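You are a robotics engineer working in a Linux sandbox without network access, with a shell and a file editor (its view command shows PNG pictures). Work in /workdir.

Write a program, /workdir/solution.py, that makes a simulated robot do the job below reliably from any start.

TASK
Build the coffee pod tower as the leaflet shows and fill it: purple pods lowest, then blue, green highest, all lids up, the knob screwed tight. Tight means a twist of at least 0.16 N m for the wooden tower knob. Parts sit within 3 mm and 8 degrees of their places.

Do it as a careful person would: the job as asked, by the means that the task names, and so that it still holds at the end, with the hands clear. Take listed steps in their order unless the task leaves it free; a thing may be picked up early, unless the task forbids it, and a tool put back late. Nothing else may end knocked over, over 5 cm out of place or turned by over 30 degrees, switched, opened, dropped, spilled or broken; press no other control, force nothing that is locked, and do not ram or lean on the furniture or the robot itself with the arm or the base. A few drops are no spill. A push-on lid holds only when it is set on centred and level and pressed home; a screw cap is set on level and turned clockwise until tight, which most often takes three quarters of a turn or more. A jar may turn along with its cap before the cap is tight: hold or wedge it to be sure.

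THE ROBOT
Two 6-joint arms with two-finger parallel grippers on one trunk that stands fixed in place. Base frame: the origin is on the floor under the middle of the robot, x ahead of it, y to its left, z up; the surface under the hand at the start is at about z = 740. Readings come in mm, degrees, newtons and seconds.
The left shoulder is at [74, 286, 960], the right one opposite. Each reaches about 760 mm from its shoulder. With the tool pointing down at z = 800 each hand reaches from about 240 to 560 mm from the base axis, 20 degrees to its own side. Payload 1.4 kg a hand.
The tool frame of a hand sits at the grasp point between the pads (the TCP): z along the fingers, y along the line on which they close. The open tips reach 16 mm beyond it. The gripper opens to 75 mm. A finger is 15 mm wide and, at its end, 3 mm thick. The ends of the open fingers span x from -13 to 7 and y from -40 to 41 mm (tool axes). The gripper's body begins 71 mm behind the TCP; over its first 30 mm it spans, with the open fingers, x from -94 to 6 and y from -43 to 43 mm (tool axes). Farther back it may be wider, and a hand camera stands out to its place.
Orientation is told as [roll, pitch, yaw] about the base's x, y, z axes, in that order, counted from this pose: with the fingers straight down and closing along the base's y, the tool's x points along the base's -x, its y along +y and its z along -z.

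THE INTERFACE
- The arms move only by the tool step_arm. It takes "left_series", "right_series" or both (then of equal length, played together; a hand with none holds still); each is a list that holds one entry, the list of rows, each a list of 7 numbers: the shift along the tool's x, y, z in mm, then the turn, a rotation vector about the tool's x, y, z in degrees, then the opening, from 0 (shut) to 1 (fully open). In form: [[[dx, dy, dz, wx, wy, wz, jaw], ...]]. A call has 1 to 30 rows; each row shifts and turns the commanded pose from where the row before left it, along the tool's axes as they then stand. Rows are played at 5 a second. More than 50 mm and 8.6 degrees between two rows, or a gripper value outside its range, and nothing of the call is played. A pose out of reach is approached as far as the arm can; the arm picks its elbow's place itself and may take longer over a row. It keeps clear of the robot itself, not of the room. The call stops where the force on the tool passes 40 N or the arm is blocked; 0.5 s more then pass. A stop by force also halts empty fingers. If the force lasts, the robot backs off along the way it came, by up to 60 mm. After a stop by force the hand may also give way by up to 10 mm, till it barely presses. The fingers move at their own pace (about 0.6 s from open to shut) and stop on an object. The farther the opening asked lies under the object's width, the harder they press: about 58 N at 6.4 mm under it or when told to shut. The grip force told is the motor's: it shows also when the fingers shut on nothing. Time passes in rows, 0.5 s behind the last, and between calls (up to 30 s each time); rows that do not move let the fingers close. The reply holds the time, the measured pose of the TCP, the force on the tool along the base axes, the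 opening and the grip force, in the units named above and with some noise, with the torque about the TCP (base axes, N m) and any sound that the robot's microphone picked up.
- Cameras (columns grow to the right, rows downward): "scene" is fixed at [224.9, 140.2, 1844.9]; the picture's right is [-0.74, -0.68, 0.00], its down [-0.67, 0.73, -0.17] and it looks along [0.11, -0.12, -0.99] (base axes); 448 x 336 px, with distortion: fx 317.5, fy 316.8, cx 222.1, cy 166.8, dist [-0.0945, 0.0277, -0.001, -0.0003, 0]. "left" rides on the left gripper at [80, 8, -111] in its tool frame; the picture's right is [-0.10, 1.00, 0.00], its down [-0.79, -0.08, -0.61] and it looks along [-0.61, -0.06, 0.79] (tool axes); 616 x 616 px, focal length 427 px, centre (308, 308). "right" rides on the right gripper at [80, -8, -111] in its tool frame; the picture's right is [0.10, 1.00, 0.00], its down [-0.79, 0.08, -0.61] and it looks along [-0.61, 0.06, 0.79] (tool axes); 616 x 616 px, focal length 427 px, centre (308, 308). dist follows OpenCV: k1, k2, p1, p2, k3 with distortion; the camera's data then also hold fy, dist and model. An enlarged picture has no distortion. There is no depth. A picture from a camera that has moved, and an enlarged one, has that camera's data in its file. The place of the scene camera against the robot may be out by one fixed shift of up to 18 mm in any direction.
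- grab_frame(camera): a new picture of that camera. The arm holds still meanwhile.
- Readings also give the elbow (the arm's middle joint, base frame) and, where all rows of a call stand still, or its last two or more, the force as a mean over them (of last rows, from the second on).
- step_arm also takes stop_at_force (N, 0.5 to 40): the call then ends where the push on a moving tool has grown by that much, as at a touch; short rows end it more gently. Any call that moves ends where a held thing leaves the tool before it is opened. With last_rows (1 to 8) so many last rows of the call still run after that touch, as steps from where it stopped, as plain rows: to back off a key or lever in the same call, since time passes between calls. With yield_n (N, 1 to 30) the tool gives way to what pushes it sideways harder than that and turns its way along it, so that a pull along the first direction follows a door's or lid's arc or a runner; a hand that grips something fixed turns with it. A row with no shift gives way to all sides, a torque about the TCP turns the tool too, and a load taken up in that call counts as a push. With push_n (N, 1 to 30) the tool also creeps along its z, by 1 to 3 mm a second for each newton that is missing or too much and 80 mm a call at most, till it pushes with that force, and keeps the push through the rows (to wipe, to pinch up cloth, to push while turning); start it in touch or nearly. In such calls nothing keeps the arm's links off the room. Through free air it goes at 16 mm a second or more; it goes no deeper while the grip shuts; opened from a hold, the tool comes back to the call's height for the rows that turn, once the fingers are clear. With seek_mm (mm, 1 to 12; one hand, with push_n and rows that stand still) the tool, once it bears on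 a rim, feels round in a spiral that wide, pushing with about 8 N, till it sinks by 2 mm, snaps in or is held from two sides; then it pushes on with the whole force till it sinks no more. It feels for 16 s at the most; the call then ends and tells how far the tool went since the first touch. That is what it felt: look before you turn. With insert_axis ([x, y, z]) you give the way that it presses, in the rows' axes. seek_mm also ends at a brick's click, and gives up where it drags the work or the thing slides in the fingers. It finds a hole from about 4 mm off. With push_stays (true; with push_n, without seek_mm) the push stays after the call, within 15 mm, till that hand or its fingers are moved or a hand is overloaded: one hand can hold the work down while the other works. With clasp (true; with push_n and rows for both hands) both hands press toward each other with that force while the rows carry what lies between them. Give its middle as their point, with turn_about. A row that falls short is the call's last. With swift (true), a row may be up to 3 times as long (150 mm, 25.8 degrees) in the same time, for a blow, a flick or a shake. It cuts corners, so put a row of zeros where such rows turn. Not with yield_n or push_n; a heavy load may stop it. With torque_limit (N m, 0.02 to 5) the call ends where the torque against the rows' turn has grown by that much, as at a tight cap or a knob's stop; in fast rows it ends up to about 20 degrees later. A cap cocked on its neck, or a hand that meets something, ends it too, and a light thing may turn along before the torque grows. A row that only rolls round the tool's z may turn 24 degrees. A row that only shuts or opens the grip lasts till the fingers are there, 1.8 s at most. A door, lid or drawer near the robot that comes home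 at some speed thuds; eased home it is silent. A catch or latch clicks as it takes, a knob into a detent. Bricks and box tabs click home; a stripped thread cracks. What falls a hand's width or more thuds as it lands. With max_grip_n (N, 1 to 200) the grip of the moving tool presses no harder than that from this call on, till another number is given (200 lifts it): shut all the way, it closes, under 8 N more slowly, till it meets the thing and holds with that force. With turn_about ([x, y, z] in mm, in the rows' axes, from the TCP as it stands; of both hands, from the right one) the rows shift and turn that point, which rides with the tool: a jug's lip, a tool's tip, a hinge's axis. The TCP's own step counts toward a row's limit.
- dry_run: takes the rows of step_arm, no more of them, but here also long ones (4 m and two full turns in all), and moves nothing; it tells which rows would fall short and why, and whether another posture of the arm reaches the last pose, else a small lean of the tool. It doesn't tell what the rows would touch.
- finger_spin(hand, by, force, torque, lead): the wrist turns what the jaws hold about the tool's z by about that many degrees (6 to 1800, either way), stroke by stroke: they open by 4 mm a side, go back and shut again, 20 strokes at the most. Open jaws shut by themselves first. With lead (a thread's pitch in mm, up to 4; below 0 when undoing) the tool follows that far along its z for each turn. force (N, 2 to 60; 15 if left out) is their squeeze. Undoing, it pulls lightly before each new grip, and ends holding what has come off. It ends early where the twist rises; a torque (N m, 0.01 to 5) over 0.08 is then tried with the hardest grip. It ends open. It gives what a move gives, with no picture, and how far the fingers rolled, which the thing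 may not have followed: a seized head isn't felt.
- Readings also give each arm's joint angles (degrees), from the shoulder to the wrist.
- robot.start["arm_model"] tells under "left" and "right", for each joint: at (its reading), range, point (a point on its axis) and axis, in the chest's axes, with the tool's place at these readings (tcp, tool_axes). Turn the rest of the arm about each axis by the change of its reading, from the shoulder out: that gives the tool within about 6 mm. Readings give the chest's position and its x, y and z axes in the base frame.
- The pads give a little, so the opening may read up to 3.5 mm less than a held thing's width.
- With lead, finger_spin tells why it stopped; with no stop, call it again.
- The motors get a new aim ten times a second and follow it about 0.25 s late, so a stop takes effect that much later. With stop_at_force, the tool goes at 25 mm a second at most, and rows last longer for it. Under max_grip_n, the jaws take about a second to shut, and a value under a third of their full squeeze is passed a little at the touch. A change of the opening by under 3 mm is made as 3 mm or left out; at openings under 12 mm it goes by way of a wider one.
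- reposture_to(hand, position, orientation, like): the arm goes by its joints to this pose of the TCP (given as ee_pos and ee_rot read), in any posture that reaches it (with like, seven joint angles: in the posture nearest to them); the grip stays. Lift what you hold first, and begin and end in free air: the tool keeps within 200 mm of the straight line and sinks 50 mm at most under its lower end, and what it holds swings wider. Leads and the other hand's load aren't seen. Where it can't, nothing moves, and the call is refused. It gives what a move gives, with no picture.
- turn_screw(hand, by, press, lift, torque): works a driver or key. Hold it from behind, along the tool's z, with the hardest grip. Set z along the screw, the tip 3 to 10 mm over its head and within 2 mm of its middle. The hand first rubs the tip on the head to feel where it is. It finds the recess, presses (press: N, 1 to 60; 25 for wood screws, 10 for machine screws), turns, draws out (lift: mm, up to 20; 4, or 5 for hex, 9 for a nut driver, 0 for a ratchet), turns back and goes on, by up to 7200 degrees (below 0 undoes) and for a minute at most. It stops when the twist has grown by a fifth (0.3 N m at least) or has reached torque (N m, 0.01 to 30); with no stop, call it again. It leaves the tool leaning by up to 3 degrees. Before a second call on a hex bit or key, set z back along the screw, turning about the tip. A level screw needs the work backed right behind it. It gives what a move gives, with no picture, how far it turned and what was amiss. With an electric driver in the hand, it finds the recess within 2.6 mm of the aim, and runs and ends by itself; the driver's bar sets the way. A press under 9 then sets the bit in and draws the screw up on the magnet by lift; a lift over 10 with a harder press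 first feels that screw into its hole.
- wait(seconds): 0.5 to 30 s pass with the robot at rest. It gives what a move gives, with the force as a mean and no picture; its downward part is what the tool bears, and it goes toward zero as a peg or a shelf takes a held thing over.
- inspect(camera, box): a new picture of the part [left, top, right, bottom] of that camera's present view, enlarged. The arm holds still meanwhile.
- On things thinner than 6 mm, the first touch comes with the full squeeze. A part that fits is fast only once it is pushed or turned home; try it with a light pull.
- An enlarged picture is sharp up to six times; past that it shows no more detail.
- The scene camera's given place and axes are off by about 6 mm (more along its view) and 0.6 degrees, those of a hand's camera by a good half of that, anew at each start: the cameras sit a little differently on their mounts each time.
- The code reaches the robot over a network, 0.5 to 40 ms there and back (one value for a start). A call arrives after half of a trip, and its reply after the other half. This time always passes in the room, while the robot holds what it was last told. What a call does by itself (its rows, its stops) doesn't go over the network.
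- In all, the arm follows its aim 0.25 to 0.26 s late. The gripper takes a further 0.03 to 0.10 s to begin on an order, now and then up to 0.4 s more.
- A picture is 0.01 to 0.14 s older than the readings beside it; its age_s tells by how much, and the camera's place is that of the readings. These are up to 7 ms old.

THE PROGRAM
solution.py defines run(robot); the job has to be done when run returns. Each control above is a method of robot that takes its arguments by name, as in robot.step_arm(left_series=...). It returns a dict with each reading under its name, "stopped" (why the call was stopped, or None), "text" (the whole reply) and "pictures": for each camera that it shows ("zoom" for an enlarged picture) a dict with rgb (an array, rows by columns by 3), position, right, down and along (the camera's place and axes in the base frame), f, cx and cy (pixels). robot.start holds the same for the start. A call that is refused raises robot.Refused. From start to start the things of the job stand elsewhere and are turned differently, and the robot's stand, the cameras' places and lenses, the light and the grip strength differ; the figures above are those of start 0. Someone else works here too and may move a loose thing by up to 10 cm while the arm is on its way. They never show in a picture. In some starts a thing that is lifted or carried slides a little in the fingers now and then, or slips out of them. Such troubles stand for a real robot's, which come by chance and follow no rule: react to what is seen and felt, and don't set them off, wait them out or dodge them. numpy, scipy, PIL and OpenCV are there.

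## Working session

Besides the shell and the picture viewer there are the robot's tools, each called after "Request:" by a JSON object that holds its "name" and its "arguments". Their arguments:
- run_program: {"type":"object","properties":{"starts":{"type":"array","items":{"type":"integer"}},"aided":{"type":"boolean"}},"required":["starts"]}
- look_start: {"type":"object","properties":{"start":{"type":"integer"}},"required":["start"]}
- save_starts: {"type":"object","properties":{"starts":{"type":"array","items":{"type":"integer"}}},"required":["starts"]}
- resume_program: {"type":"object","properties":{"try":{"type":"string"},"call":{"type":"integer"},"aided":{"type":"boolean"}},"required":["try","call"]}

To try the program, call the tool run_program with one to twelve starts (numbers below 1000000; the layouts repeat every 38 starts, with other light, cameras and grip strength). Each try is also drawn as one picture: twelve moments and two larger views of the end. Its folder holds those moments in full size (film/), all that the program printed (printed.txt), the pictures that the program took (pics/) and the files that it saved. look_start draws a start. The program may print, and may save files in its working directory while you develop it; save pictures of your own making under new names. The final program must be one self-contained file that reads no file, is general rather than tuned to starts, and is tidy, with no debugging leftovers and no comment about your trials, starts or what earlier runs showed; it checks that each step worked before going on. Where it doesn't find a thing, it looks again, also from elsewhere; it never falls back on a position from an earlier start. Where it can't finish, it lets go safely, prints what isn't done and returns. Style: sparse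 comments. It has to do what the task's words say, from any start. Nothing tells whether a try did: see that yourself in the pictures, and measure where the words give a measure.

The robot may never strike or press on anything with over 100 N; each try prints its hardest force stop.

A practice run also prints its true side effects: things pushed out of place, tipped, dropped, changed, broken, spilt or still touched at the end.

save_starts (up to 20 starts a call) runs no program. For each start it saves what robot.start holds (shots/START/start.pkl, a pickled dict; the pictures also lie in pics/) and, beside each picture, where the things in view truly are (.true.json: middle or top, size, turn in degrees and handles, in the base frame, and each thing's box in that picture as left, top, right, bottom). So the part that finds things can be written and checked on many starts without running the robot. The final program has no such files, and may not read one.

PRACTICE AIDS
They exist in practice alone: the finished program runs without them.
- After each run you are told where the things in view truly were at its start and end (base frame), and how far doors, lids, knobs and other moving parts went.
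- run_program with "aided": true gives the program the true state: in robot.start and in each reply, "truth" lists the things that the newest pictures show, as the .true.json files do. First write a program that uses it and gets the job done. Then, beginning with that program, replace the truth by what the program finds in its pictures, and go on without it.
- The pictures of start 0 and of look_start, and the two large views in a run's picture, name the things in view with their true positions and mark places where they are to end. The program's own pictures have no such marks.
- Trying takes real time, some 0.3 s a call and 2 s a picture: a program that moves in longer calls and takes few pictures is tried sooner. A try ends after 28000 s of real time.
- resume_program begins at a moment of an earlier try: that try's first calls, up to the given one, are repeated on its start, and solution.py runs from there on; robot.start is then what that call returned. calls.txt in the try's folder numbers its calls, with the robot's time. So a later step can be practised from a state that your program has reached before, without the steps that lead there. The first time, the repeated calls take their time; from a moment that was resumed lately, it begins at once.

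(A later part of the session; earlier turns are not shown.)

Request:
{"name": "run_program", "arguments": {"starts": [2,3,4,5,6,7], "aided": true}}

```text
start 2: the program ran to its end; ended at 1895 s after 1576 calls; force stops 0; side effects: none; picture: runs/028_start2/film.png
truly, at the start (base frame, mm): pod tower foot middle [524.0, 184.0, 851.0], turned -91.0 degrees; black tier middle [559.0, 537.0, 755.0], turned -92.0 degrees; purple pod middle [394.0, 157.0, 762.0], turned -144.0 degrees; purple pod middle [436.0, -38.0, 766.0], turned -20.0 degrees; purple pod middle [436.0, -196.0, 766.0], turned 50.0 degrees; purple pod middle [599.0, -128.0, 766.0], turned 148.0 degrees; chrome sleeve middle [593.0, 13.0, 764.0], turned -90.0 degrees; black tier middle [554.0, 365.0, 755.0], turned -92.0 degrees; blue pod middle [357.0, -117.0, 766.0], turned -65.0 degrees; blue pod middle [436.0, 41.0, 766.0], turned 5.0 degrees; blue pod middle [515.0, -38.0, 766.0], turned 75.0 degrees; blue pod middle [515.0, -196.0, 766.0], turned 145.0 degrees; chrome sleeve middle [595.0, -53.0, 764.0], turned -130.0 degrees; black tier middle [382.0, 370.0, 755.0], turned -92.0 degrees; green pod middle [357.0, -38.0, 766.0], turned -40.0 degrees; green pod middle [357.0, -196.0, 766.0], turned 30.0 degrees
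truly, at the end (base frame, mm): pod tower foot middle [375.0, 192.0, 851.0], turned -108.0 degrees; black tier middle [375.0, 192.0, 891.0], turned -107.0 degrees; black tier middle [375.0, 192.0, 829.0], turned -108.0 degrees; blue pod middle [332.0, 169.0, 844.0], turned -5.0 degrees; black tier middle [375.0, 192.0, 767.0], turned 161.0 degrees; green pod middle [420.0, 217.0, 906.0], turned 2.0 degrees; green pod middle [399.0, 149.0, 906.0], turned 29.0 degrees; green pod middle [331.0, 169.0, 906.0], turned 141.0 degrees; green pod middle [352.0, 236.0, 906.0], turned 141.0 degrees; chrome sleeve middle [375.0, 192.0, 922.0], turned 159.0 degrees; brass collar middle [375.0, 192.0, 946.0], turned 77.0 degrees; wooden tower knob middle [375.0, 192.0, 966.0], turned -40.0 degrees; ginger tin middle [435.0, -535.0, 778.0], turned -95.0 degrees; paprika tin middle [440.0, -630.0, 778.0], turned -86.0 degrees; tier tray middle [471.0, 454.0, 746.0], turned -92.0 degrees; nutmeg tin middle [515.0, -535.0, 778.0], turned -84.0 degrees
[state 3 tower 1 call 250 view 53] Trying again: the tier is not where it was
calls 1576 views 156 time 1894.8 cpu 164 tower 21

start 3: the program ran to its end; ended at 1496 s after 1368 calls; force stops 0; side effects: none; picture: runs/028_start3/film.png
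truly, at the start (base frame, mm): pod tower foot middle [599.0, 50.0, 851.0], turned -98.0 degrees; black tier middle [590.0, 406.0, 755.0], turned -90.0 degrees; purple pod middle [407.0, -109.0, 766.0], turned -90.0 degrees; purple pod middle [486.0, -188.0, 766.0], turned -20.0 degrees; purple pod middle [383.0, -438.0, 762.0], turned -56.0 degrees; purple pod middle [565.0, -267.0, 766.0], turned 120.0 degrees; chrome sleeve middle [643.0, -137.0, 764.0], turned -90.0 degrees; black tier middle [590.0, 234.0, 755.0], turned -90.0 degrees; blue pod middle [407.0, -267.0, 766.0], turned -65.0 degrees; blue pod middle [506.0, -106.0, 766.0], turned 123.0 degrees; blue pod middle [565.0, -188.0, 766.0], turned 75.0 degrees; blue pod middle [558.0, -365.0, 766.0], turned 148.0 degrees; chrome sleeve middle [476.0, -346.0, 764.0], turned 114.0 degrees; black tier middle [418.0, 234.0, 755.0], turned -90.0 degrees; green pod middle [407.0, -188.0, 766.0], turned -40.0 degrees; green pod middle [407.0, -346.0, 766.0], turned 30.0 degrees
truly, at the end (base frame, mm): black tier middle [404.0, 47.0, 891.0], turned -130.0 degrees; chrome sleeve middle [403.0, 47.0, 922.0], turned -70.0 degrees; black tier middle [404.0, 47.0, 829.0], turned -129.0 degrees; black tier middle [404.0, 47.0, 767.0], turned -129.0 degrees; green pod middle [355.0, 43.0, 906.0], turned -29.0 degrees; green pod middle [453.0, 51.0, 906.0], turned 59.0 degrees; green pod middle [407.0, -2.0, 906.0], turned -170.0 degrees; green pod middle [401.0, 97.0, 906.0], turned -149.0 degrees; brass collar middle [404.0, 47.0, 946.0], turned -154.0 degrees; wooden tower knob middle [404.0, 47.0, 972.0], turned 26.0 degrees; tier tray middle [504.0, 320.0, 746.0], turned -90.0 degrees; pod tray middle [525.0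, -227.0, 746.0], turned -90.0 degrees; pod tower leaflet middle [809.0, 28.0, 873.0], turned -91.0 degrees
[state 1 tower 0 call 170 view 41] Trying again: stopped in row 4 (left hand): the arm was blocked; the commanded pose is now the measured one
[state 8 tower 5 call 434 view 61] Trying again: a pose is out of reach
[state 9 tower 5 call 435 view 61] Trying again: a pose is out of reach
[state 10 tower 5 call 436 view 61] Trying again: a pose is out of reach
[state 29 tower 21 call 1364 view 127] Trying again: a pose is out of reach
[state 30 tower 21 call 1365 view 127] Trying again: a pose is out of reach
[state 31 tower 21 call 1366 view 127] Trying again: a pose is out of reach
[state 32 tower 21 call 1367 view 127] Trying again: a pose is out of reach
[state 33 tower 21 call 1368 view 127] a pose is out of reach
in move
    arm.travel(stance, self.solids())
    ~~~~~~~~~~^^^^^^^^^^^^^^^^^^^^^^^
  File "solution.py", line 505, in travel
    self.play(path)
    ~~~~~~~~~^^^^^^
  File "solution.py", line 177, in play
    raise Trouble('a pose is out of reach')
<run_path>.Trouble: a pose is out of reach

During handling of the above exception, another exception occurred:

Traceback (most recent call last):
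  File "solution.py", line 1818, in run
    try: _run(spy)
         ~~~~^^^^^
  File "solution.py", line 1732, in run
    job.work()
    ~~~~~~~~^^
  File "solution.py", line 1726, in work
    self.build()
    ~~~~~~~~~~^^
  File "solution.py", line 1712, in build
    self.step()
    ~~~~~~~~~^^
  File "solution.py", line 1806, in step
    if len(TROUBLES) > CAP: print(e); raise RuntimeError('debug cap')
                                      ^^^^^^^^^^^^^^^^^^^^^^^^^^^^^^^
RuntimeError: debug cap

calls 1368 views 127 time 1496.0 cpu 175 tower 21

start 4: the program ran to its end; ended at 563 s after 414 calls; force stops 0; side effects: none; picture: runs/028_start4/film.png
truly, at the start (base frame, mm): pod tower foot middle [467.0, 56.0, 851.0], turned -87.0 degrees; black tier middle [511.0, 408.0, 755.0], turned -90.0 degrees; purple pod middle [374.0, -100.0, 766.0], turned 63.0 degrees; purple pod middle [373.0, -183.0, 766.0], turned -19.0 degrees; purple pod middle [459.0, -332.0, 766.0], turned -80.0 degrees; purple pod middle [553.0, -291.0, 766.0], turned -48.0 degrees; chrome sleeve middle [530.0, -130.0, 764.0], turned -89.0 degrees; black tier middle [511.0, 236.0, 755.0], turned -90.0 degrees; blue pod middle [295.0, -263.0, 766.0], turned -64.0 degrees; blue pod middle [334.0, 17.0, 762.0], turned 49.0 degrees; blue pod middle [452.0, -182.0, 766.0], turned 76.0 degrees; blue pod middle [525.0, -419.0, 762.0], turned -141.0 degrees; chrome sleeve middle [456.0, -278.0, 764.0], turned -93.0 degrees; black tier middle [339.0, 236.0, 755.0], turned -90.0 degrees; green pod middle [294.0, -184.0, 766.0], turned -39.0 degrees; green pod middle [296.0, -342.0, 766.0], turned 31.0 degrees
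truly, at the end (base frame, mm): pod tower foot middle [312.0, 49.0, 851.0], turned -134.0 degrees; black tier middle [511.0, 408.0, 755.0], turned -90.0 degrees; purple pod middle [362.0, 49.0, 782.0], turned 63.0 degrees; purple pod middle [314.0, 100.0, 782.0], turned 61.0 degrees; purple pod middle [310.0, 1.0, 782.0], turned 60.0 degrees; purple pod middle [553.0, -291.0, 766.0], turned -48.0 degrees; chrome sleeve middle [530.0, -130.0, 764.0], turned -89.0 degrees; black tier middle [312.0, 49.0, 767.0], turned -137.0 degrees; blue pod middle [295.0, -263.0, 766.0], turned -64.0 degrees; blue pod middle [294.0, -103.0, 766.0], turned 38.0 degrees; blue pod middle [452.0, -182.0, 766.0], turned 76.0 degrees; blue pod middle [525.0, -419.0, 762.0], turned -141.0 degrees; chrome sleeve middle [456.0, -278.0, 764.0], turned -93.0 degrees; black tier middle [339.0, 236.0, 755.0], turned -90.0 degrees; green pod middle [294.0, -184.0, 766.0], turned -39.0 degrees; green pod middle [296.0, -342.0, 766.0], turned 31.0 degrees
[state 7 tower 5 call 414 view 59] Trying again: there is no way to move the purple pod
[state 8 tower 5 call 414 view 59] Trying again: there is no way to move the purple pod
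[state 9 tower 5 call 414 view 59] Trying again: there is no way to move the purple pod
[state 10 tower 5 call 414 view 59] Trying again: there is no way to move the purple pod
[state 11 tower 5 call 414 view 59] Trying again: there is no way to move the purple pod
[state 12 tower 5 call 414 view 59] Trying again: there is no way to move the purple pod
[state 13 tower 5 call 414 view 59] Trying again: there is no way to move the purple pod
[state 14 tower 5 call 414 view 59] Trying again: there is no way to move the purple pod
[state 15 tower 5 call 414 view 59] there is no way to move the purple pod
^^^^^^^^^^^^^^^^^^^^^^^^^^^^^^^
  File "solution.py", line 1774, in g
    try: r = f(self, *a, **k)
             ~^^^^^^^^^^^^^^^
  File "solution.py", line 1310, in relay
    raise Trouble(f'there is no way to move the {things[0]}')
<run_path>.Trouble: there is no way to move the purple pod

During handling of the above exception, another exception occurred:

Traceback (most recent call last):
  File "solution.py", line 1818, in run
    try: _run(spy)
         ~~~~^^^^^
  File "solution.py", line 1732, in run
    job.work()
    ~~~~~~~~^^
  File "solution.py", line 1726, in work
    self.build()
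    ~~~~~~~~~~^^
  File "solution.py", line 1712, in build
    self.step()
    ~~~~~~~~~^^
  File "solution.py", line 1806, in step
    if len(TROUBLES) > CAP: print(e); raise RuntimeError('debug cap')
                                      ^^^^^^^^^^^^^^^^^^^^^^^^^^^^^^^
RuntimeError: debug cap

calls 414 views 59 time 563.2 cpu 189 tower 5

start 5: the program ran to its end; ended at 2090 s after 1832 calls; force stops 0; side effects: none; picture: runs/028_start5/film.png
truly, at the start (base frame, mm): pod tower foot middle [537.0, 55.0, 851.0], turned -85.0 degrees; black tier middle [561.0, 408.0, 755.0], turned -90.0 degrees; purple pod middle [342.0, 5.0, 762.0], turned -37.0 degrees; purple pod middle [436.0, -188.0, 766.0], turned -20.0 degrees; purple pod middle [436.0, -346.0, 766.0], turned 50.0 degrees; purple pod middle [603.0, -307.0, 766.0], turned 127.0 degrees; chrome sleeve middle [593.0, -137.0, 764.0], turned -90.0 degrees; black tier middle [561.0, 236.0, 755.0], turned -90.0 degrees; blue pod middle [357.0, -267.0, 766.0], turned -65.0 degrees; blue pod middle [453.0, -84.0, 766.0], turned 13.0 degrees; blue pod middle [515.0, -188.0, 766.0], turned 75.0 degrees; blue pod middle [515.0, -346.0, 766.0], turned 145.0 degrees; chrome sleeve middle [594.0, -406.0, 760.0], turned -74.0 degrees; black tier middle [389.0, 236.0, 755.0], turned -90.0 degrees; green pod middle [357.0, -188.0, 766.0], turned -40.0 degrees; green pod middle [357.0, -346.0, 766.0], turned 30.0 degrees
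truly, at the end (base frame, mm): pod tower foot middle [381.0, 46.0, 851.0], turned -134.0 degrees; black tier middle [382.0, 46.0, 891.0], turned -135.0 degrees; black tier middle [382.0, 46.0, 829.0], turned -135.0 degrees; chrome sleeve middle [382.0, 46.0, 922.0], turned -19.0 degrees; black tier middle [382.0, 46.0, 767.0], turned -135.0 degrees; green pod middle [382.0, -4.0, 906.0], turned 37.0 degrees; green pod middle [383.0, 96.0, 906.0], turned 124.0 degrees; green pod middle [433.0, 46.0, 906.0], turned 115.0 degrees; green pod middle [333.0, 47.0, 906.0], turned -163.0 degrees; brass collar middle [381.0, 46.0, 946.0], turned -116.0 degrees; wooden tower knob middle [381.0, 46.0, 966.0], turned -60.0 degrees; ginger tin middle [435.0, -685.0, 778.0], turned -95.0 degrees; tier tray middle [475.0, 322.0, 746.0], turned -90.0 degrees
[state 7 tower 4 call 400 view 60] Trying again: the purple pod is not where it was
[state 25 tower 20 call 1328 view 127] Trying again: the knob did not go in
[state 27 tower 20 call 1357 view 130] Trying again: the knob is not where it was
[state 28 tower 20 call 1456 view 133] Trying again: the knob did not go in
[state 30 tower 20 call 1484 view 136] Trying again: the knob has been moved
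calls 1832 views 160 time 2089.6 cpu 211 tower 21

start 6: the program ran to its end; ended at 2308 s after 1806 calls; force stops 0; side effects: none; picture: runs/028_start6/film.png
truly, at the start (base frame, mm): pod tower foot middle [502.0, 200.0, 851.0], turned -82.0 degrees; black tier middle [561.0, 558.0, 755.0], turned -90.0 degrees; purple pod middle [389.0, 72.0, 766.0], turned 95.0 degrees; purple pod middle [425.0, -32.0, 766.0], turned -21.0 degrees; purple pod middle [422.0, -190.0, 766.0], turned 49.0 degrees; purple pod middle [594.0, -93.0, 766.0], turned 112.0 degrees; chrome sleeve middle [583.0, 17.0, 764.0], turned -91.0 degrees; black tier middle [561.0, 386.0, 755.0], turned -90.0 degrees; blue pod middle [321.0, -188.0, 766.0], turned -3.0 degrees; blue pod middle [356.0, 152.0, 762.0], turned 136.0 degrees; blue pod middle [504.0, -33.0, 766.0], turned 74.0 degrees; blue pod middle [544.0, -271.0, 762.0], turned -41.0 degrees; chrome sleeve middle [514.0, -183.0, 764.0], turned -28.0 degrees; black tier middle [389.0, 386.0, 755.0], turned -90.0 degrees; green pod middle [346.0, -31.0, 766.0], turned -41.0 degrees; green pod middle [334.0, -275.0, 762.0], turned -13.0 degrees
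truly, at the end (base frame, mm): pod tower foot middle [375.0, 201.0, 851.0], turned -107.0 degrees; black tier middle [376.0, 201.0, 891.0], turned -109.0 degrees; purple pod middle [421.0, 224.0, 782.0], turned 113.0 degrees; purple pod middle [352.0, 246.0, 782.0], turned 102.0 degrees; chrome sleeve middle [438.0, 75.0, 758.0], turned 65.0 degrees; black tier middle [375.0, 201.0, 829.0], turned -109.0 degrees; blue pod middle [330.0, 180.0, 844.0], turned -22.0 degrees; blue pod middle [421.0, 224.0, 844.0], turned 177.0 degrees; blue pod middle [354.0, 246.0, 844.0], turned 74.0 degrees; black tier middle [375.0, 201.0, 767.0], turned -108.0 degrees; green pod middle [399.0, 156.0, 906.0], turned -10.0 degrees; green pod middle [332.0, 179.0, 906.0], turned 47.0 degrees; green pod middle [354.0, 245.0, 906.0], turned 119.0 degrees; green pod middle [421.0, 224.0, 906.0], turned -67.0 degrees; brass collar middle [375.0, 673.0, 744.0], turned -50.0 degrees; wooden tower knob middle [438.0, 606.0, 759.0], turned 129.0 degrees
[state 9 tower 6 call 501 view 65] Trying again: stopped in row 8 (left hand): the held thing left the tool; the commanded pose is now the measured one
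[state 16 tower 11 call 848 view 94] Trying again: the blue pod sits wrongly
[state 25 tower 18 call 1275 view 150] Trying again: no sleeve is to be found
[state 26 tower 18 call 1365 view 178] Trying again: no sleeve is to be found
[state 27 tower 18 call 1453 view 206] Trying again: no sleeve is to be found
[state 28 tower 18 call 1541 view 234] Trying again: no sleeve is to be found
[state 29 tower 18 call 1630 view 262] Trying again: no sleeve is to be found
[state 30 tower 18 call 1718 view 290] Trying again: no sleeve is to be found
[state 31 tower 18 call 1806 view 318] no sleeve is to be found
d(PARTS[len(self.tower)])
    ~~~~~~~~^^^^^^^^^^^^^^^^^^^^^^^^
  File "solution.py", line 1774, in g
    try: r = f(self, *a, **k)
             ~^^^^^^^^^^^^^^^
  File "solution.py", line 1619, in add
    raise Trouble(f'no {name} is to be found')
<run_path>.Trouble: no sleeve is to be found

During handling of the above exception, another exception occurred:

Traceback (most recent call last):
  File "solution.py", line 1818, in run
    try: _run(spy)
         ~~~~^^^^^
  File "solution.py", line 1732, in run
    job.work()
    ~~~~~~~~^^
  File "solution.py", line 1726, in work
    self.build()
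    ~~~~~~~~~~^^
  File "solution.py", line 1712, in build
    self.step()
    ~~~~~~~~~^^
  File "solution.py", line 1806, in step
    if len(TROUBLES) > CAP: print(e); raise RuntimeError('debug cap')
                                      ^^^^^^^^^^^^^^^^^^^^^^^^^^^^^^^
RuntimeError: debug cap

calls 1806 views 318 time 2308.4 cpu 252 tower 18

start 7: the program ran to its end; ended at 1162 s after 988 calls; force stops 0; side effects: none; picture: runs/028_start7/film.png
truly, at the start (base frame, mm): pod tower foot middle [419.0, 146.0, 851.0], turned -92.0 degrees; black tier middle [461.0, 508.0, 755.0], turned -90.0 degrees; purple pod middle [263.0, 17.0, 766.0], turned 34.0 degrees; purple pod middle [340.0, -79.0, 766.0], turned -19.0 degrees; purple pod middle [341.0, -237.0, 766.0], turned 51.0 degrees; purple pod middle [420.0, -158.0, 766.0], turned 121.0 degrees; chrome sleeve middle [496.0, -27.0, 764.0], turned -89.0 degrees; black tier middle [461.0, 336.0, 755.0], turned -90.0 degrees; blue pod middle [262.0, -159.0, 766.0], turned -64.0 degrees; blue pod middle [339.0, 0.0, 766.0], turned 6.0 degrees; blue pod middle [419.0, -79.0, 766.0], turned 76.0 degrees; blue pod middle [253.0, -324.0, 762.0], turned 9.0 degrees; chrome sleeve middle [497.0, -117.0, 764.0], turned -89.0 degrees; black tier middle [289.0, 336.0, 755.0], turned -90.0 degrees; green pod middle [261.0, -80.0, 766.0], turned -39.0 degrees; green pod middle [262.0, -238.0, 766.0], turned 31.0 degrees
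truly, at the end (base frame, mm): pod tower foot middle [320.0, 154.0, 851.0], turned -119.0 degrees; black tier middle [320.0, 154.0, 829.0], turned 146.0 degrees; purple pod middle [369.0, 165.0, 782.0], turned 43.0 degrees; purple pod middle [309.0, 202.0, 782.0], turned 21.0 degrees; purple pod middle [273.0, 143.0, 782.0], turned -130.0 degrees; black tier middle [321.0, 154.0, 767.0], turned -122.0 degrees; blue pod middle [312.0, 202.0, 844.0], turned -53.0 degrees; blue pod middle [370.0, 163.0, 844.0], turned 37.0 degrees; blue pod middle [330.0, 106.0, 844.0], turned 96.0 degrees; blue pod middle [272.0, 144.0, 844.0], turned -131.0 degrees; chrome sleeve middle [320.0, 154.0, 860.0], turned -70.0 degrees; black tier middle [289.0, 336.0, 755.0], turned -90.0 degrees; green pod middle [261.0, -80.0, 766.0], turned -39.0 degrees; green pod middle [262.0, -238.0, 766.0], turned 31.0 degrees; green pod middle [341.0, -158.0, 766.0], turned 101.0 degrees; green pod middle [428.0, 9.0, 766.0], turned -180.0 degrees
[state 21 tower 13 call 988 view 101] Trying again: there is no way to move the tier
[state 22 tower 13 call 988 view 101] Trying again: there is no way to move the tier
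[state 23 tower 13 call 988 view 101] Trying again: there is no way to move the tier
[state 24 tower 13 call 988 view 101] Trying again: there is no way to move the tier
[state 25 tower 13 call 988 view 101] Trying again: there is no way to move the tier
[state 26 tower 13 call 988 view 101] Trying again: there is no way to move the tier
[state 27 tower 13 call 988 view 101] Trying again: there is no way to move the tier
[state 28 tower 13 call 988 view 101] Trying again: there is no way to move the tier
[state 29 tower 13 call 988 view 101] there is no way to move the tier
^^^^^^^^^^^^^^^^^^^^^^^^^^^^^^^^^^^^^
  File "solution.py", line 1774, in g
    try: r = f(self, *a, **k)
             ~^^^^^^^^^^^^^^^
  File "solution.py", line 1310, in relay
    raise Trouble(f'there is no way to move the {things[0]}')
<run_path>.Trouble: there is no way to move the tier

During handling of the above exception, another exception occurred:

Traceback (most recent call last):
  File "solution.py", line 1818, in run
    try: _run(spy)
         ~~~~^^^^^
  File "solution.py", line 1732, in run
    job.work()
    ~~~~~~~~^^
  File "solution.py", line 1726, in work
    self.build()
    ~~~~~~~~~~^^
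  File "solution.py", line 1712, in build
    self.step()
    ~~~~~~~~~^^
  File "solution.py", line 1806, in step
    if len(TROUBLES) > CAP: print(e); raise RuntimeError('debug cap')
                                      ^^^^^^^^^^^^^^^^^^^^^^^^^^^^^^^
RuntimeError: debug cap

calls 988 views 101 time 1161.7 cpu 176 tower 13
```

```bash
cd /workdir; sed -n '/> tighten/,$p' runs/028_start2/spy.txt | grep -v "rows 1 " | cut -c1-230 | tail -75
```

```text
1491 step_arm l rows 2 [0. 0. 0. 0. 0. 0.] jaw 0.00 {'max_grip_n': 200} t 1770.7 F [0.6, -2.1, 1.0] T 0.03 open 33.5 53.4 p [393.9 187.8 972.2] 
1492 step_arm l rows 30 [  2.7  -0.8  -1.5  20.6   0.7 118.2] jaw 0.00 {'torque_limit': 0.25} t 1780.0 F [1.4, -2.1, 1.9] T 0.11 open 33.5 52.6 p [392.8 184.4 972. ] 
1493 step_arm l rows 2 [0. 0. 0. 0. 0. 0.] jaw 0.67  t 1781.2 F [-0.1, 0.4, -0.8] T 0.02 open 50.5 0.0 p [392.9 185.4 972. ] 
1494 step_arm l rows 16 [  -3.6    0.7   -5.4  -20.6   -0.7 -118.2] jaw 0.67  t 1784.9 F [0.5, -0.1, 0.6] T -0.03 open 50.5 0.0 p [393.6 187.7 977.8] 
1496 grab_frame l rows 0  jaw 0.00 {'camera': 'left'}
## view 149 [-18.6 351.8 976.6  59.8 -10. ]
## < align [0.1 0.5 0.1]
##    follow <knob [390.9 186.1 952.9] lean 0.2 yaw 71.5> moved [-1.9 -1.1 -0.3] seen 1.00 share 0.79
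## > sink ([393.5 187.9 972.1], R)
## < sink -1.01
1501 step_arm l rows 2 [0. 0. 0. 0. 0. 0.] jaw 0.00 {'max_grip_n': 200} t 1790.3 F [1.3, 0.4, 1.5] T -0.04 open 33.5 53.3 p [393.7 187.8 970.7] 
1502 step_arm l rows 2 [0. 0. 0. 0. 0. 0.] jaw 0.00 {'max_grip_n': 200} t 1791.2 F [0.6, -0.6, 0.9] T -0.02 open 33.5 53.3 p [393.7 187.8 970.7] 
1503 step_arm l rows 30 [  2.7  -0.7  -4.   20.6   0.7 118.2] jaw 0.00 {'torque_limit': 0.25} t 1799.0 F [-3.4, -1.3, -0.1] T -0.05 open 33.5 52.9 p [393.3 186.1 970.4] 
1504 step_arm l rows 2 [0. 0. 0. 0. 0. 0.] jaw 0.67  t 1800.1 F [-0.2, -0.6, -1.1] T 0.0 open 49.6 0.1 p [392.6 186.7 971.9] 
1505 step_arm l rows 16 [  -3.8    0.7   -5.5  -20.6   -0.7 -118.2] jaw 0.67  t 1804.0 F [-3.4, 1.7, -1.9] T -0.02 open 49.6 0.0 p [394.5 186.6 977.8] 
1509 grab_frame l rows 0  jaw 0.00 {'camera': 'left'}
## view 150 [-18.6 351.8 976.1  59.8 -10. ]
## < align [ 0.1 -0.1  0.4]
##    follow <knob [390.9 185.7 952.7] lean 0.0 yaw 71.5> moved [-1.7 -1.  -0.5] seen 1.00 share 0.75
## > sink ([393.4 187.3 971.9], R)
## < sink -1.70
1514 step_arm l rows 2 [0. 0. 0. 0. 0. 0.] jaw 0.00 {'max_grip_n': 200} t 1810.7 F [1.4, -1.1, -0.5] T 0.01 open 33.5 53.0 p [393.  187.1 969.9] 
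1515 step_arm l rows 2 [0. 0. 0. 0. 0. 0.] jaw 0.00 {'max_grip_n': 200} t 1811.6 F [2.0, -0.3, 1.4] T 0.03 open 33.5 52.8 p [393.  187.1 969.9] 
1516 step_arm l rows 30 [  2.5  -0.8  -1.5  20.6   0.6 118.2] jaw 0.00 {'torque_limit': 0.25} t 1818.2 F [-1.3, -0.1, -1.0] T 0.05 open 33.5 52.3 p [392.6 185.4 969.9] 
1517 step_arm l rows 2 [0. 0. 0. 0. 0. 0.] jaw 0.67  t 1819.4 F [0.5, -0.1, -1.0] T 0.03 open 49.6 0.1 p [392.7 185.7 970.2] 
1518 step_arm l rows 16 [  -3.4    0.7   -5.7  -20.6   -0.6 -118.2] jaw 0.67  t 1823.1 F [-1.0, -0.3, -1.5] T -0.05 open 49.6 0.0 p [393.  185.9 978.5] 
1521 grab_frame l rows 0  jaw 0.00 {'camera': 'left'}
## view 151 [-18.7 351.9 975.9  59.9 -10. ]
## < align [-0.   0.2  0.4]
##    follow <knob [390.8 185.8 952.5] lean 0.2 yaw 71.5> moved [-1.8 -1.1 -0.3] seen 1.00 share 0.84
## > sink ([393.3 187.5 971.6], R)
## < sink 0.63
1531 step_arm l rows 2 [0. 0. 0. 0. 0. 0.] jaw 0.00 {'max_grip_n': 200} t 1833.5 F [-1.7, 0.8, 0.1] T 0.05 open 33.5 52.6 p [393.4 187.7 972.5] 
1532 step_arm l rows 2 [0. 0. 0. 0. 0. 0.] jaw 0.00 {'max_grip_n': 200} t 1834.5 F [-0.1, -0.4, -0.9] T 0.03 open 33.5 52.9 p [393.4 187.7 972.5] 
1533 step_arm l rows 30 [  2.   -0.9  -1.5  20.6   0.5 118.2] jaw 0.00 {'torque_limit': 0.25} t 1841.0 F [-1.0, -1.6, -0.1] T 0.08 open 33.5 53.0 p [393.  185.9 972.1] 
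1534 step_arm l rows 2 [0. 0. 0. 0. 0. 0.] jaw 0.67  t 1842.2 F [-0.1, 0.4, -1.6] T -0.01 open 50.5 0.0 p [393.3 186.1 972.1] 
1535 step_arm l rows 16 [  -2.9    0.7   -5.8  -20.6   -0.5 -118.2] jaw 0.67  t 1845.9 F [-1.7, 0.9, -0.9] T -0.04 open 50.5 0.0 p [393.1 186.4 979.7] 
1538 grab_frame l rows 0  jaw 0.00 {'camera': 'left'}
## view 152 [-18.6 351.8 975.7  59.8 -10. ]
## < align [0.5 0.5 0.7]
##    follow <knob [391.3 186.3 952.4] lean 0.2 yaw 71.5> moved [-1.7 -0.9 -0.3] seen 1.00 share 0.81
## > sink ([393.8 187.8 971.6], R)
## < sink -0.51
1544 step_arm l rows 2 [0. 0. 0. 0. 0. 0.] jaw 0.00 {'max_grip_n': 200} t 1853.1 F [0.6, 0.7, 0.4] T -0.02 open 33.5 53.9 p [394.1 188.1 971.1] 
1545 step_arm l rows 2 [0. 0. 0. 0. 0. 0.] jaw 0.00 {'max_grip_n': 200} t 1854.0 F [0.5, 0.1, 0.9] T -0.03 open 33.5 52.5 p [394.1 188.1 971.1] 
1546 step_arm l rows 30 [  2.4  -0.7  -5.   20.6   0.7 118.2] jaw 0.00 {'torque_limit': 0.25} t 1862.2 F [-0.7, -1.2, -1.8] T 0.15 open 33.5 53.3 p [393.2 185.1 971. ] 
1547 step_arm l rows 2 [0. 0. 0. 0. 0. 0.] jaw 0.67  t 1863.3 F [-0.7, -0.2, -0.5] T 0.07 open 49.6 0.1 p [392.8 185.4 972.2] 
1548 step_arm l rows 16 [  -3.6    0.7   -5.6  -20.6   -0.7 -118.2] jaw 0.67  t 1867.1 F [3.5, -2.5, 1.1] T -0.02 open 49.6 0.1 p [393.7 186.8 980.5] 
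1551 grab_frame l rows 0  jaw 0.00 {'camera': 'left'}
## view 153 [-18.6 352.1 975.6  59.8 -10. ]
## < align [0.3 0.5 0.4]
##    follow <knob [391.1 186.2 951.8] lean 0.2 yaw 71.5> moved [-1.8 -1.  -0.3] seen 1.00 share 0.78
## > sink ([393.7 187.9 971. ], R)
## < sink -1.35
1557 step_arm l rows 2 [0. 0. 0. 0. 0. 0.] jaw 0.00 {'max_grip_n': 200} t 1873.8 F [-1.1, -0.8, -0.8] T -0.02 open 33.8 53.2 p [393.5 188.2 969.6] 
1558 step_arm l rows 2 [0. 0. 0. 0. 0. 0.] jaw 0.00 {'max_grip_n': 200} t 1874.8 F [-0.9, -0.4, 1.2] T 0.03 open 33.8 53.0 p [393.5 188.2 969.6] 
1559 step_arm l rows 30 [  2.3  -0.7  -4.9  20.6   0.7 118.2] jaw 0.00 {'torque_limit': 0.25} t 1876.7 F [1.8, -0.3, 2.0] T -0.15 open 33.8 53.5 p [393.2 187.  969.5] ['stopped in row 4 (left hand): the torque grew by the amount a
1560 step_arm l rows 2 [0. 0. 0. 0. 0. 0.] jaw 0.67  t 1877.9 F [0.3, -0.6, 0.4] T 0.01 open 49.6 0.1 p [393.3 187.2 969.6] 
1561 step_arm l rows 2 [ -1.5   0.6  -5.3  -2.1  -0.6 -11. ] jaw 0.67  t 1878.8 F [-3.7, 0.5, -2.0] T -0.03 open 49.6 0.0 p [393.9 187.3 974.4] 
1563 grab_frame l rows 0  jaw 0.00 {'camera': 'left'}
## view 154 [-18.6 352.  975.   59.8 -10. ]
## < align [0.  0.3 0.4]
##    follow <knob [390.8 185.8 951.8] lean 0.2 yaw 71.5> moved [-1.8 -1.2 -0. ] seen 1.00 share 0.74
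## > sink ([393.4 187.6 971. ], R)
## < sink -0.74
1567 step_arm l rows 2 [0. 0. 0. 0. 0. 0.] jaw 0.00 {'max_grip_n': 200} t 1883.2 F [-0.7, -0.3, -0.5] T -0.18 open 33.5 53.4 p [393.  187.1 969.5] 
1568 step_arm l rows 2 [0. 0. 0. 0. 0. 0.] jaw 0.00 {'max_grip_n': 200} t 1884.2 F [-0.5, 0.8, -0.2] T -0.11 open 33.5 53.5 p [393.  187.1 969.5] 
1569 step_arm l rows 30 [  2.2  -0.9   0.4  20.6   0.5 118.2] jaw 0.00 {'torque_limit': 0.25} t 1885.2 F [0.1, 0.4, 1.1] T -0.19 open 33.5 53.1 p [392.8 186.8 969.3] ['stopped in row 3 (left hand): the torque grew by the amount as
1570 step_arm l rows 2 [0. 0. 0. 0. 0. 0.] jaw 0.67  t 1886.3 F [1.0, -0.3, -0.1] T -0.03 open 50.5 0.0 p [392.9 186.9 969.3] 
1574 grab_frame l rows 0  jaw 0.00 {'camera': 'left'}
## view 155 [-18.6 351.8 975.   59.8 -10. ]
## < align [0.  0.3 0.7]
##    follow <knob [390.9 186.  952. ] lean 0.0 yaw 71.5> moved [-1.7 -1.  -0.1] seen 1.00 share 0.71
1575 step_arm l rows 2 [ -2.9   1.3 -30.    0.   -0.   -0. ] jaw 0.67  t 1889.9 F [2.6, -1.3, 2.4] T -0.03 open 50.5 0.0 p [ 393.4  185.9 1007. ] 
1576 step_arm l rows 19 [-46.  382.2  10.3   2.9  10.3 -24.5] jaw 0.67  t 1894.8 F [0.8, 0.8, 0.1] T 0.03 open 50.5 0.1 p [ 144.   479.6 1010.3] 
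```

View /workdir/runs/028_start2/film.png

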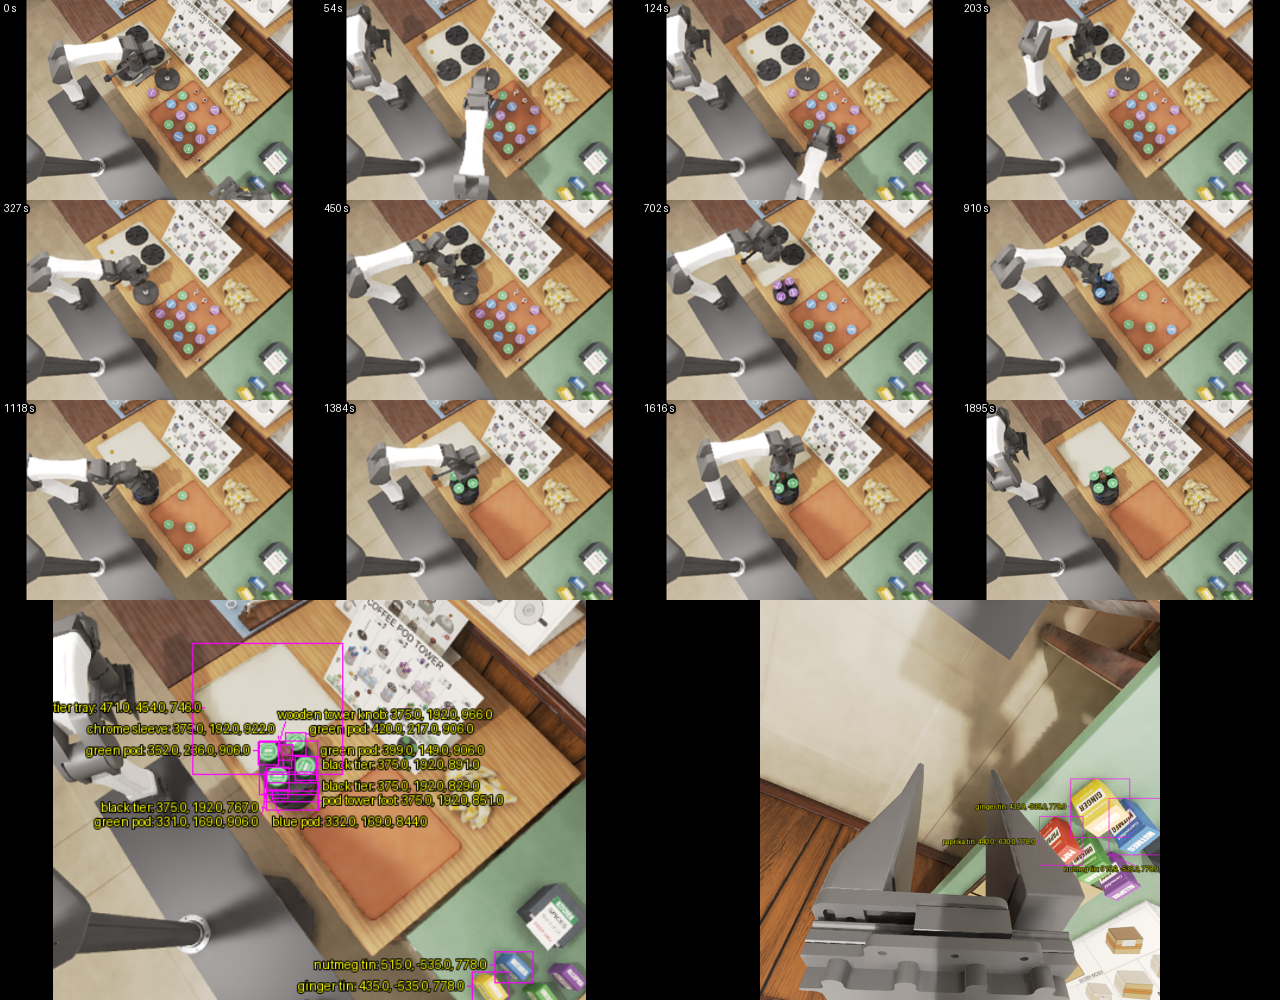

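```bash
cd /workdir && grep -l -i "knob" runs/0[01]*/printed.txt; for r in 012 013 014; do echo == $r; tail -32 runs/${r}_start0/printed.txt | cut -c1-250; done; grep -n "torque grew" runs/028_start*/spy.txt | cut -c1-420
```

```text
runs/017_start0/printed.txt
== 012
best [364.5  76.3 783.  -40.    0. ] 12.023451805114746 33.96334699189506
at pod t 46.7 p [364.5  76.2 783.6] err [ 0.1 -0.1  0.6] [-0.1  0.1 -0.2] F [-1.1  0.7  1.4] T [-0.02, -0.04, 0.03] open 66.0 0.0 None []
grip t 52.4 p [365.   75.7 783.6] err [ 0.6 -0.6  0.6] [-0.2 -0.1 -0.2] F [ 0.  -0.3  0.5] T [0.02, 0.01, 0.04] open 0.0 0.0 None []
best [428.  379.7 787.   10.    0. ] 44.03709030151367 32.73841640862969
open t 61.0 p [423.8 504.5 792.1] err [ -4.2 124.9   6.1] [-0.1 -6.6 38.8] F [-0.4 -0.4  0.6] T [-0.01, -0.02, 0.0] open 61.7 0.0 None []
best [348.7 -10.5 783.  -50.    0. ] 52.48611068725586 26.15260297173515
at pod t 78.5 p [353.5  -8.1 790.4] err [4.8 2.4 7.3] [ 0.3 -1.1 -0.2] F [-1.4  6.5 12.2] T [0.1, -0.46, 0.05] open 65.7 0.7 None ['the left forearm leant on something, up to 10 N']
grip t 85.2 p [337.8 -22.6 785.8] err [-10.9 -12.2   2.8] [-1.7  1.  -1.5] F [-4.6  7.1  8.1] T [-0.86, -1.23, 0.01] open 44.6 13.7 None ['the left forearm leant on something, up to 8 N']
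best [419.7 443.  787.   80.    0. ] 16.887245178222656 33.75822701818061
open t 99.5 p [184.6 590.  767.3] err [-235.1  147.   -18.7] [-1.3 -5.8 65.2] F [-0.4  0.3  0.8] T [-0.01, -0.01, 0.02] open 61.7 0.0 None []
post t 115.5 p [560.4  54.1 896.3] err [ 6.4 11.1 -8.7] [0.4 0.4 0.4] F [ 1.3 -0.2 -0.2] T [0.07, -0.01, -0.03] open 0.0 37.0 None []
down t 129.0 p [357.4  56.  910.1] err [ 5.5 -2.1  9.1] [-0.4 -0.2  0.3] F [-0.9 -0.6  0.1] T [0.02, 0.02, 0.03] open 0.0 36.5 None []
open t 130.1 p [356.7  56.5 909.4] err [ 4.7 -1.5  8.4] [-0.3 -0.1  0.2] F [-0.6  0.5 -0.9] T [-0.01, 0.01, 0.0] open 39.9 0.0 None []
     {'name': 'pod tower foot', 'centre': [431.0, -41.0, 851.0], 'size': [148.0, 148.0, 222.0], 'yaw': -35.0, 'tilt': 0, 'foot_top_z': [740.0, 962.0]}
== 013
left_joint angles: [-39.2, -13.5, 0.0, 161.0, 5.9, 86.6, 3.5]
left_elbow: [28.0, 274.1, 1217.0]
left hand out of reach, approached as far as the arm can: row 1 (row 1: the arm would meet the robot's body; short by 8.0 mm and 7.0 degrees)
right_ee_pos: [141.6, -448.5, 1001.1]
right_ee_rot: [-1.3, -0.5, -57.4]
right_force: [-0.2, -1.0, 0.0]
right_ft_torque: [-0.04, 0.01, 0.0]
right_opening: 74.9
right_gripper_force: 0.1
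right_joint angles: [-59.4, -13.2, 0.0, 111.3, 81.3, 91.3, -2.0]
right_elbow: [39.9, -265.1, 1217.0]
left joints allow a turn about the tool's z of: [0.0, 0.0]
chest position: [-0.0, 0.1, 960.0]
chest axes: [[1.0, 0.0, 0.0], [0.0, 1.0, 0.0], [0.0, 0.0, 1.0]]
dict_keys(['stopped', 'text', 'time', 'left_ee_pos', 'left_ee_rot', 'left_force', 'left_ft_torque', 'left_opening', 'left_gripper_force', 'left_joint angles', 'left_elbow', 'left hand out of reach, approached as far as the arm can', 'right_ee_pos', '
time: 31.2
left_ee_pos: [384.8, 354.3, 882.5]
left_ee_rot: [-4.4, -10.7, 15.8]
left_force: [-1.2, -0
{'stopped': None, 'text': 'every row is in reach', 'every row is in reach': '', 'pictures': {}}
790 15 ["110:(row 1: the arm would meet the robot's body; short", "130:(row 1: the arm would meet the robot's body; short", "170:(row 1: the arm would meet the robot's body; short"]
790 0 ["130:(row 1: the arm would meet the robot's body; short", "130:(row 1: the arm would meet the robot's body; short", "170:(row 1: the arm would meet the robot's body; short"]
790 -20 ["170:(row 1: the arm would meet the robot's body; short", "210:(row 1: the arm would meet the robot's body; short", "170:(row 1: the arm would meet the robot's body; short"]
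790 -40 ["250:(row 1: the arm would meet the robot's body; short", "230:(row 1: the arm would meet the robot's body; short", '210lim']
880 15 ["110:(row 1: the arm would meet the robot's body; short", 'ok', "110:(row 1: the arm would meet the robot's body; short"]
880 0 ["150:(row 1: the arm would meet the robot's body; short", 'ok', "110:(row 1: the arm would meet the robot's body; short"]
880 -20 ["190:(row 1: the arm would meet the robot's body; short", "110:(row 1: the arm would meet the robot's body; short", "130:(row 1: the arm would meet the robot's body; short"]
880 -40 ["210:(row 1: the arm would meet the robot's body; short", "110:(row 1: the arm would meet the robot's body; short", '210lim']
1000 15 [None, None, '150lim']
1000 0 ['ok', '110lim', '130lim']
1000 -20 ['ok', 'ok', '150lim']
1000 -40 ["150:(row 1: the arm would meet the robot's body; short", '110lim', None]
== 014
at sleeve t 223.3 p [ 424.  -417.8  776.6] err [ 0.  -0.2  0.2] [ 0.  -0.1  0.1] F [ 1.5 -0.2 -0.1] T [0.01, 0.04, -0.01] open 36.6 0.0 None []
grip t 226.4 p [ 424.2 -417.4  775.3] err [ 0.2  0.2 -1.2] [ 0.1 -0.3 -0.2] F [ 0.6 -0.2  0.6] T [0.02, 0.02, -0.01] open 19.1 15.9 None []
best [353.7  54.5 876.5  50.  -30. ] 60.0 32.82351639866068
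over t 238.1 p [ 353.9   54.6 1004. ] err [0.2 0.2 0.6] [-0.1 -0.2 -0. ] F [ 0.3  1.4 -0.3] T [0.03, 0.0, 0.01] open 19.1 15.4 None []
z945 t 239.6 p [352.6  55.2 982.5] err [-1.1  0.8  1.1] [-0.1 -0.3  0.1] F [2.3 1.7 1.2] T [-0.04, 0.09, 0.02] open 19.1 15.4 None []
z920 t 241.1 p [353.4  54.5 961. ] err [-0.3  0.1  4.5] [ 0.1 -0.7 -0.1] F [0.8 0.4 0.3] T [-0.02, 0.01, 0.01] open 19.1 15.3 None []
z866 t 243.7 p [353.5  54.9 907.2] err [-0.1  0.5  4.8] [ 0.2 -0.8 -0.2] F [-1.9 -2.3 -1.4] T [0.02, -0.03, 0.0] open 19.1 16.1 None []
open t 244.8 p [353.9  55.  906.8] err [0.3 0.6 4.3] [ 0.1 -0.7 -0.1] F [-0.8 -0.7 -0.3] T [0.0, -0.01, 0.01] open 36.3 0.0 None []
     {'name': 'chrome sleeve', 'centre': [355.0, 56.0, 798.0], 'size': [20.0, 20.0, 40.0], 'yaw': -56.0, 'tilt': 0, 'foot_top_z': [778.0, 818.0]}
     {'name': 'chrome sleeve', 'centre': [355.0, 56.0, 860.0], 'size': [20.0, 20.0, 40.0], 'yaw': 33.0, 'tilt': 0, 'foot_top_z': [840.0, 880.0]}
best [524.3 444.7 764.8 315.  -40. ] 15.77763843536377 46.836398999654016
at tier t 267.1 p [524.1 444.5 763.7] err [-0.1 -0.2 -1. ] [-0.1 -0.  -0.1] F [-1.3 -0.7  0.7] T [0.05, -0.02, 0.0] open 56.4 0.1 None []
grip t 269.7 p [524.4 444.8 763.9] err [ 0.2  0.1 -0.8] [-0.1 -0.2  0.3] F [-0.1  0.6  0.2] T [0.0, 0.1, -0.04] open 44.2 57.8 None []
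best [330.6 101.8 900.8 -62.  -40. ] 60.0 41.36819580119911
over t 281.7 p [330.8 102.4 988.7] err [ 0.2  0.5 -0. ] [-0.1 -0.1  0.1] F [-0.6 -0.9 -0.9] T [0.03, 0.01, 0.03] open 44.2 58.2 None []
z940 t 283.0 p [331.  101.6 964.5] err [ 0.4 -0.3  3.8] [-0.3 -0.4  0. ] F [ 0.5  0.2 -0.4] T [0.06, 0.07, 0.01] open 44.2 58.0 None []
z915 t 284.4 p [331.  100.9 939.5] err [ 0.4 -0.9  3.7] [-0.3 -0.5  0. ] F [ 1.   0.5 -0.2] T [0.09, 0.08, 0.02] open 44.2 57.4 None []
z879 t 285.9 p [330.8 101.4 903.5] err [ 0.2 -0.5  3.8] [-0.3 -0.4  0. ] F [ 0.3  0.6 -0.4] T [0.03, 0.03, -0.04] open 44.2 57.5 None []
open t 287.1 p [332.4 100.1 904.3] err [ 1.8 -1.7  4.5] [-0.5 -0.8  0.1] F [-0.4 -0.1 -0.9] T [0.04, 0.01, 0.0] open 56.4 0.1 None []
     {'name': 'black tier', 'centre': [355.0, 56.0, 891.0], 'size': [148.0, 148.0, 22.0], 'yaw': -107.0, 'tilt': 0, 'foot_top_z': [880.0, 902.0]}
     {'name': 'black tier', 'centre': [356.0, 55.0, 829.0], 'size': [148.0, 148.0, 22.0], 'yaw': 163.0, 'tilt': 0, 'foot_top_z': [818.0, 840.0]}
     {'name': 'black tier', 'centre': [356.0, 56.0, 767.0], 'size': [148.0, 148.0, 22.0], 'yaw': -106.0, 'tilt': 0, 'foot_top_z': [756.0, 778.0]}
best [ 585.  -224.3  780.5   10.   -30. ] 17.734683990478516 61.86305206508672
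at sleeve t 305.3 p [ 584.8 -224.2  780.3] err [-0.1  0.1 -0.1] [0.  0.3 0.1] F [-1.2 -0.4 -0.1] T [0.01, 0.02, -0.01] open 36.3 0.0 None []
grip t 308.4 p [ 586.2 -223.6  780.7] err [1.2 0.7 0.3] [ 0.1 -0.  -0. ] F [0.5 0.2 1.5] T [0.01, 0.03, -0.01] open 19.1 16.2 None []
best [353.7  54.5 938.5  50.  -30. ] 60.0 32.82351639866068
over t 317.3 p [ 353.6   54.3 1004.4] err [-0.1 -0.1  0.9] [-0.2 -0.1 -0.1] F [-1.  -1.3 -1.4] T [-0.03, -0.01, 0.02] open 19.1 15.5 None []
z945 t 318.8 p [353.1  54.8 981. ] err [-0.6  0.4 -0.5] [-0.3  0.1 -0. ] F [3.4 3.6 0.9] T [-0.1, 0.03, -0.04] open 19.1 16.7 None []
z920 t 320.3 p [354.6  55.5 959. ] err [0.9 1.1 2.5] [ 0.2 -0.5 -0.1] F [ 0.9  0.9 -0.3] T [0.02, 0.02, 0.03] open 19.1 15.7 None []
z901 t 321.6 p [354.3  55.8 942.7] err [0.6 1.4 5.2] [ 0.4 -0.7 -0.1] F [0.7 1.1 0.5] T [-0.06, 0.08, 0.02] open 19.1 16.0 None []
open t 322.8 p [354.4  55.5 942.1] err [0.7 1.1 4.6] [ 0.4 -0.7 -0.1] F [0.6 0.3 0.4] T [-0.04, 0.04, 0.02] open 36.3 0.1 None []
     {'name': 'chrome sleeve', 'centre': [355.0, 56.0, 798.0], 'size': [20.0, 20.0, 40.0], 'yaw': -56.0, 'tilt': 0, 'foot_top_z': [778.0, 818.0]}
runs/028_start2/spy.txt:2487:1559 step_arm l rows 30 [  2.3  -0.7  -4.9  20.6   0.7 118.2] jaw 0.00 {'torque_limit': 0.25} t 1876.7 F [1.8, -0.3, 2.0] T -0.15 open 33.8 53.5 p [393.2 187.  969.5] ['stopped in row 4 (left hand): the torque grew by the amount asked; the commanded pose is now the measured one']
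runs/028_start2/spy.txt:2502:1569 step_arm l rows 30 [  2.2  -0.9   0.4  20.6   0.5 118.2] jaw 0.00 {'torque_limit': 0.25} t 1885.2 F [0.1, 0.4, 1.1] T -0.19 open 33.5 53.1 p [392.8 186.8 969.3] ['stopped in row 3 (left hand): the torque grew by the amount asked; the commanded pose is now the measured one']
runs/028_start5/spy.txt:2959:1813 step_arm l rows 30 [ -9.4  -2.2  -7.2  20.9  -1.8 118.1] jaw 0.00 {'torque_limit': 0.25} t 2067.3 F [-0.8, 1.4, -0.2] T -0.14 open 33.9 53.7 p [383.6  45.2 970.4] ['stopped in row 3 (left hand): the torque grew by the amount asked; the commanded pose is now the measured one']
runs/028_start5/spy.txt:2976:1826 step_arm l rows 30 [ -5.2  -2.4   2.8  20.9  -1.3 118.1] jaw 0.00 {'torque_limit': 0.25} t 2078.6 F [-3.3, 2.1, 0.0] T -0.06 open 33.6 53.5 p [381.3  44.5 971.9] ['stopped in row 3 (left hand): the torque grew by the amount asked; the commanded pose is now the measured one']
```

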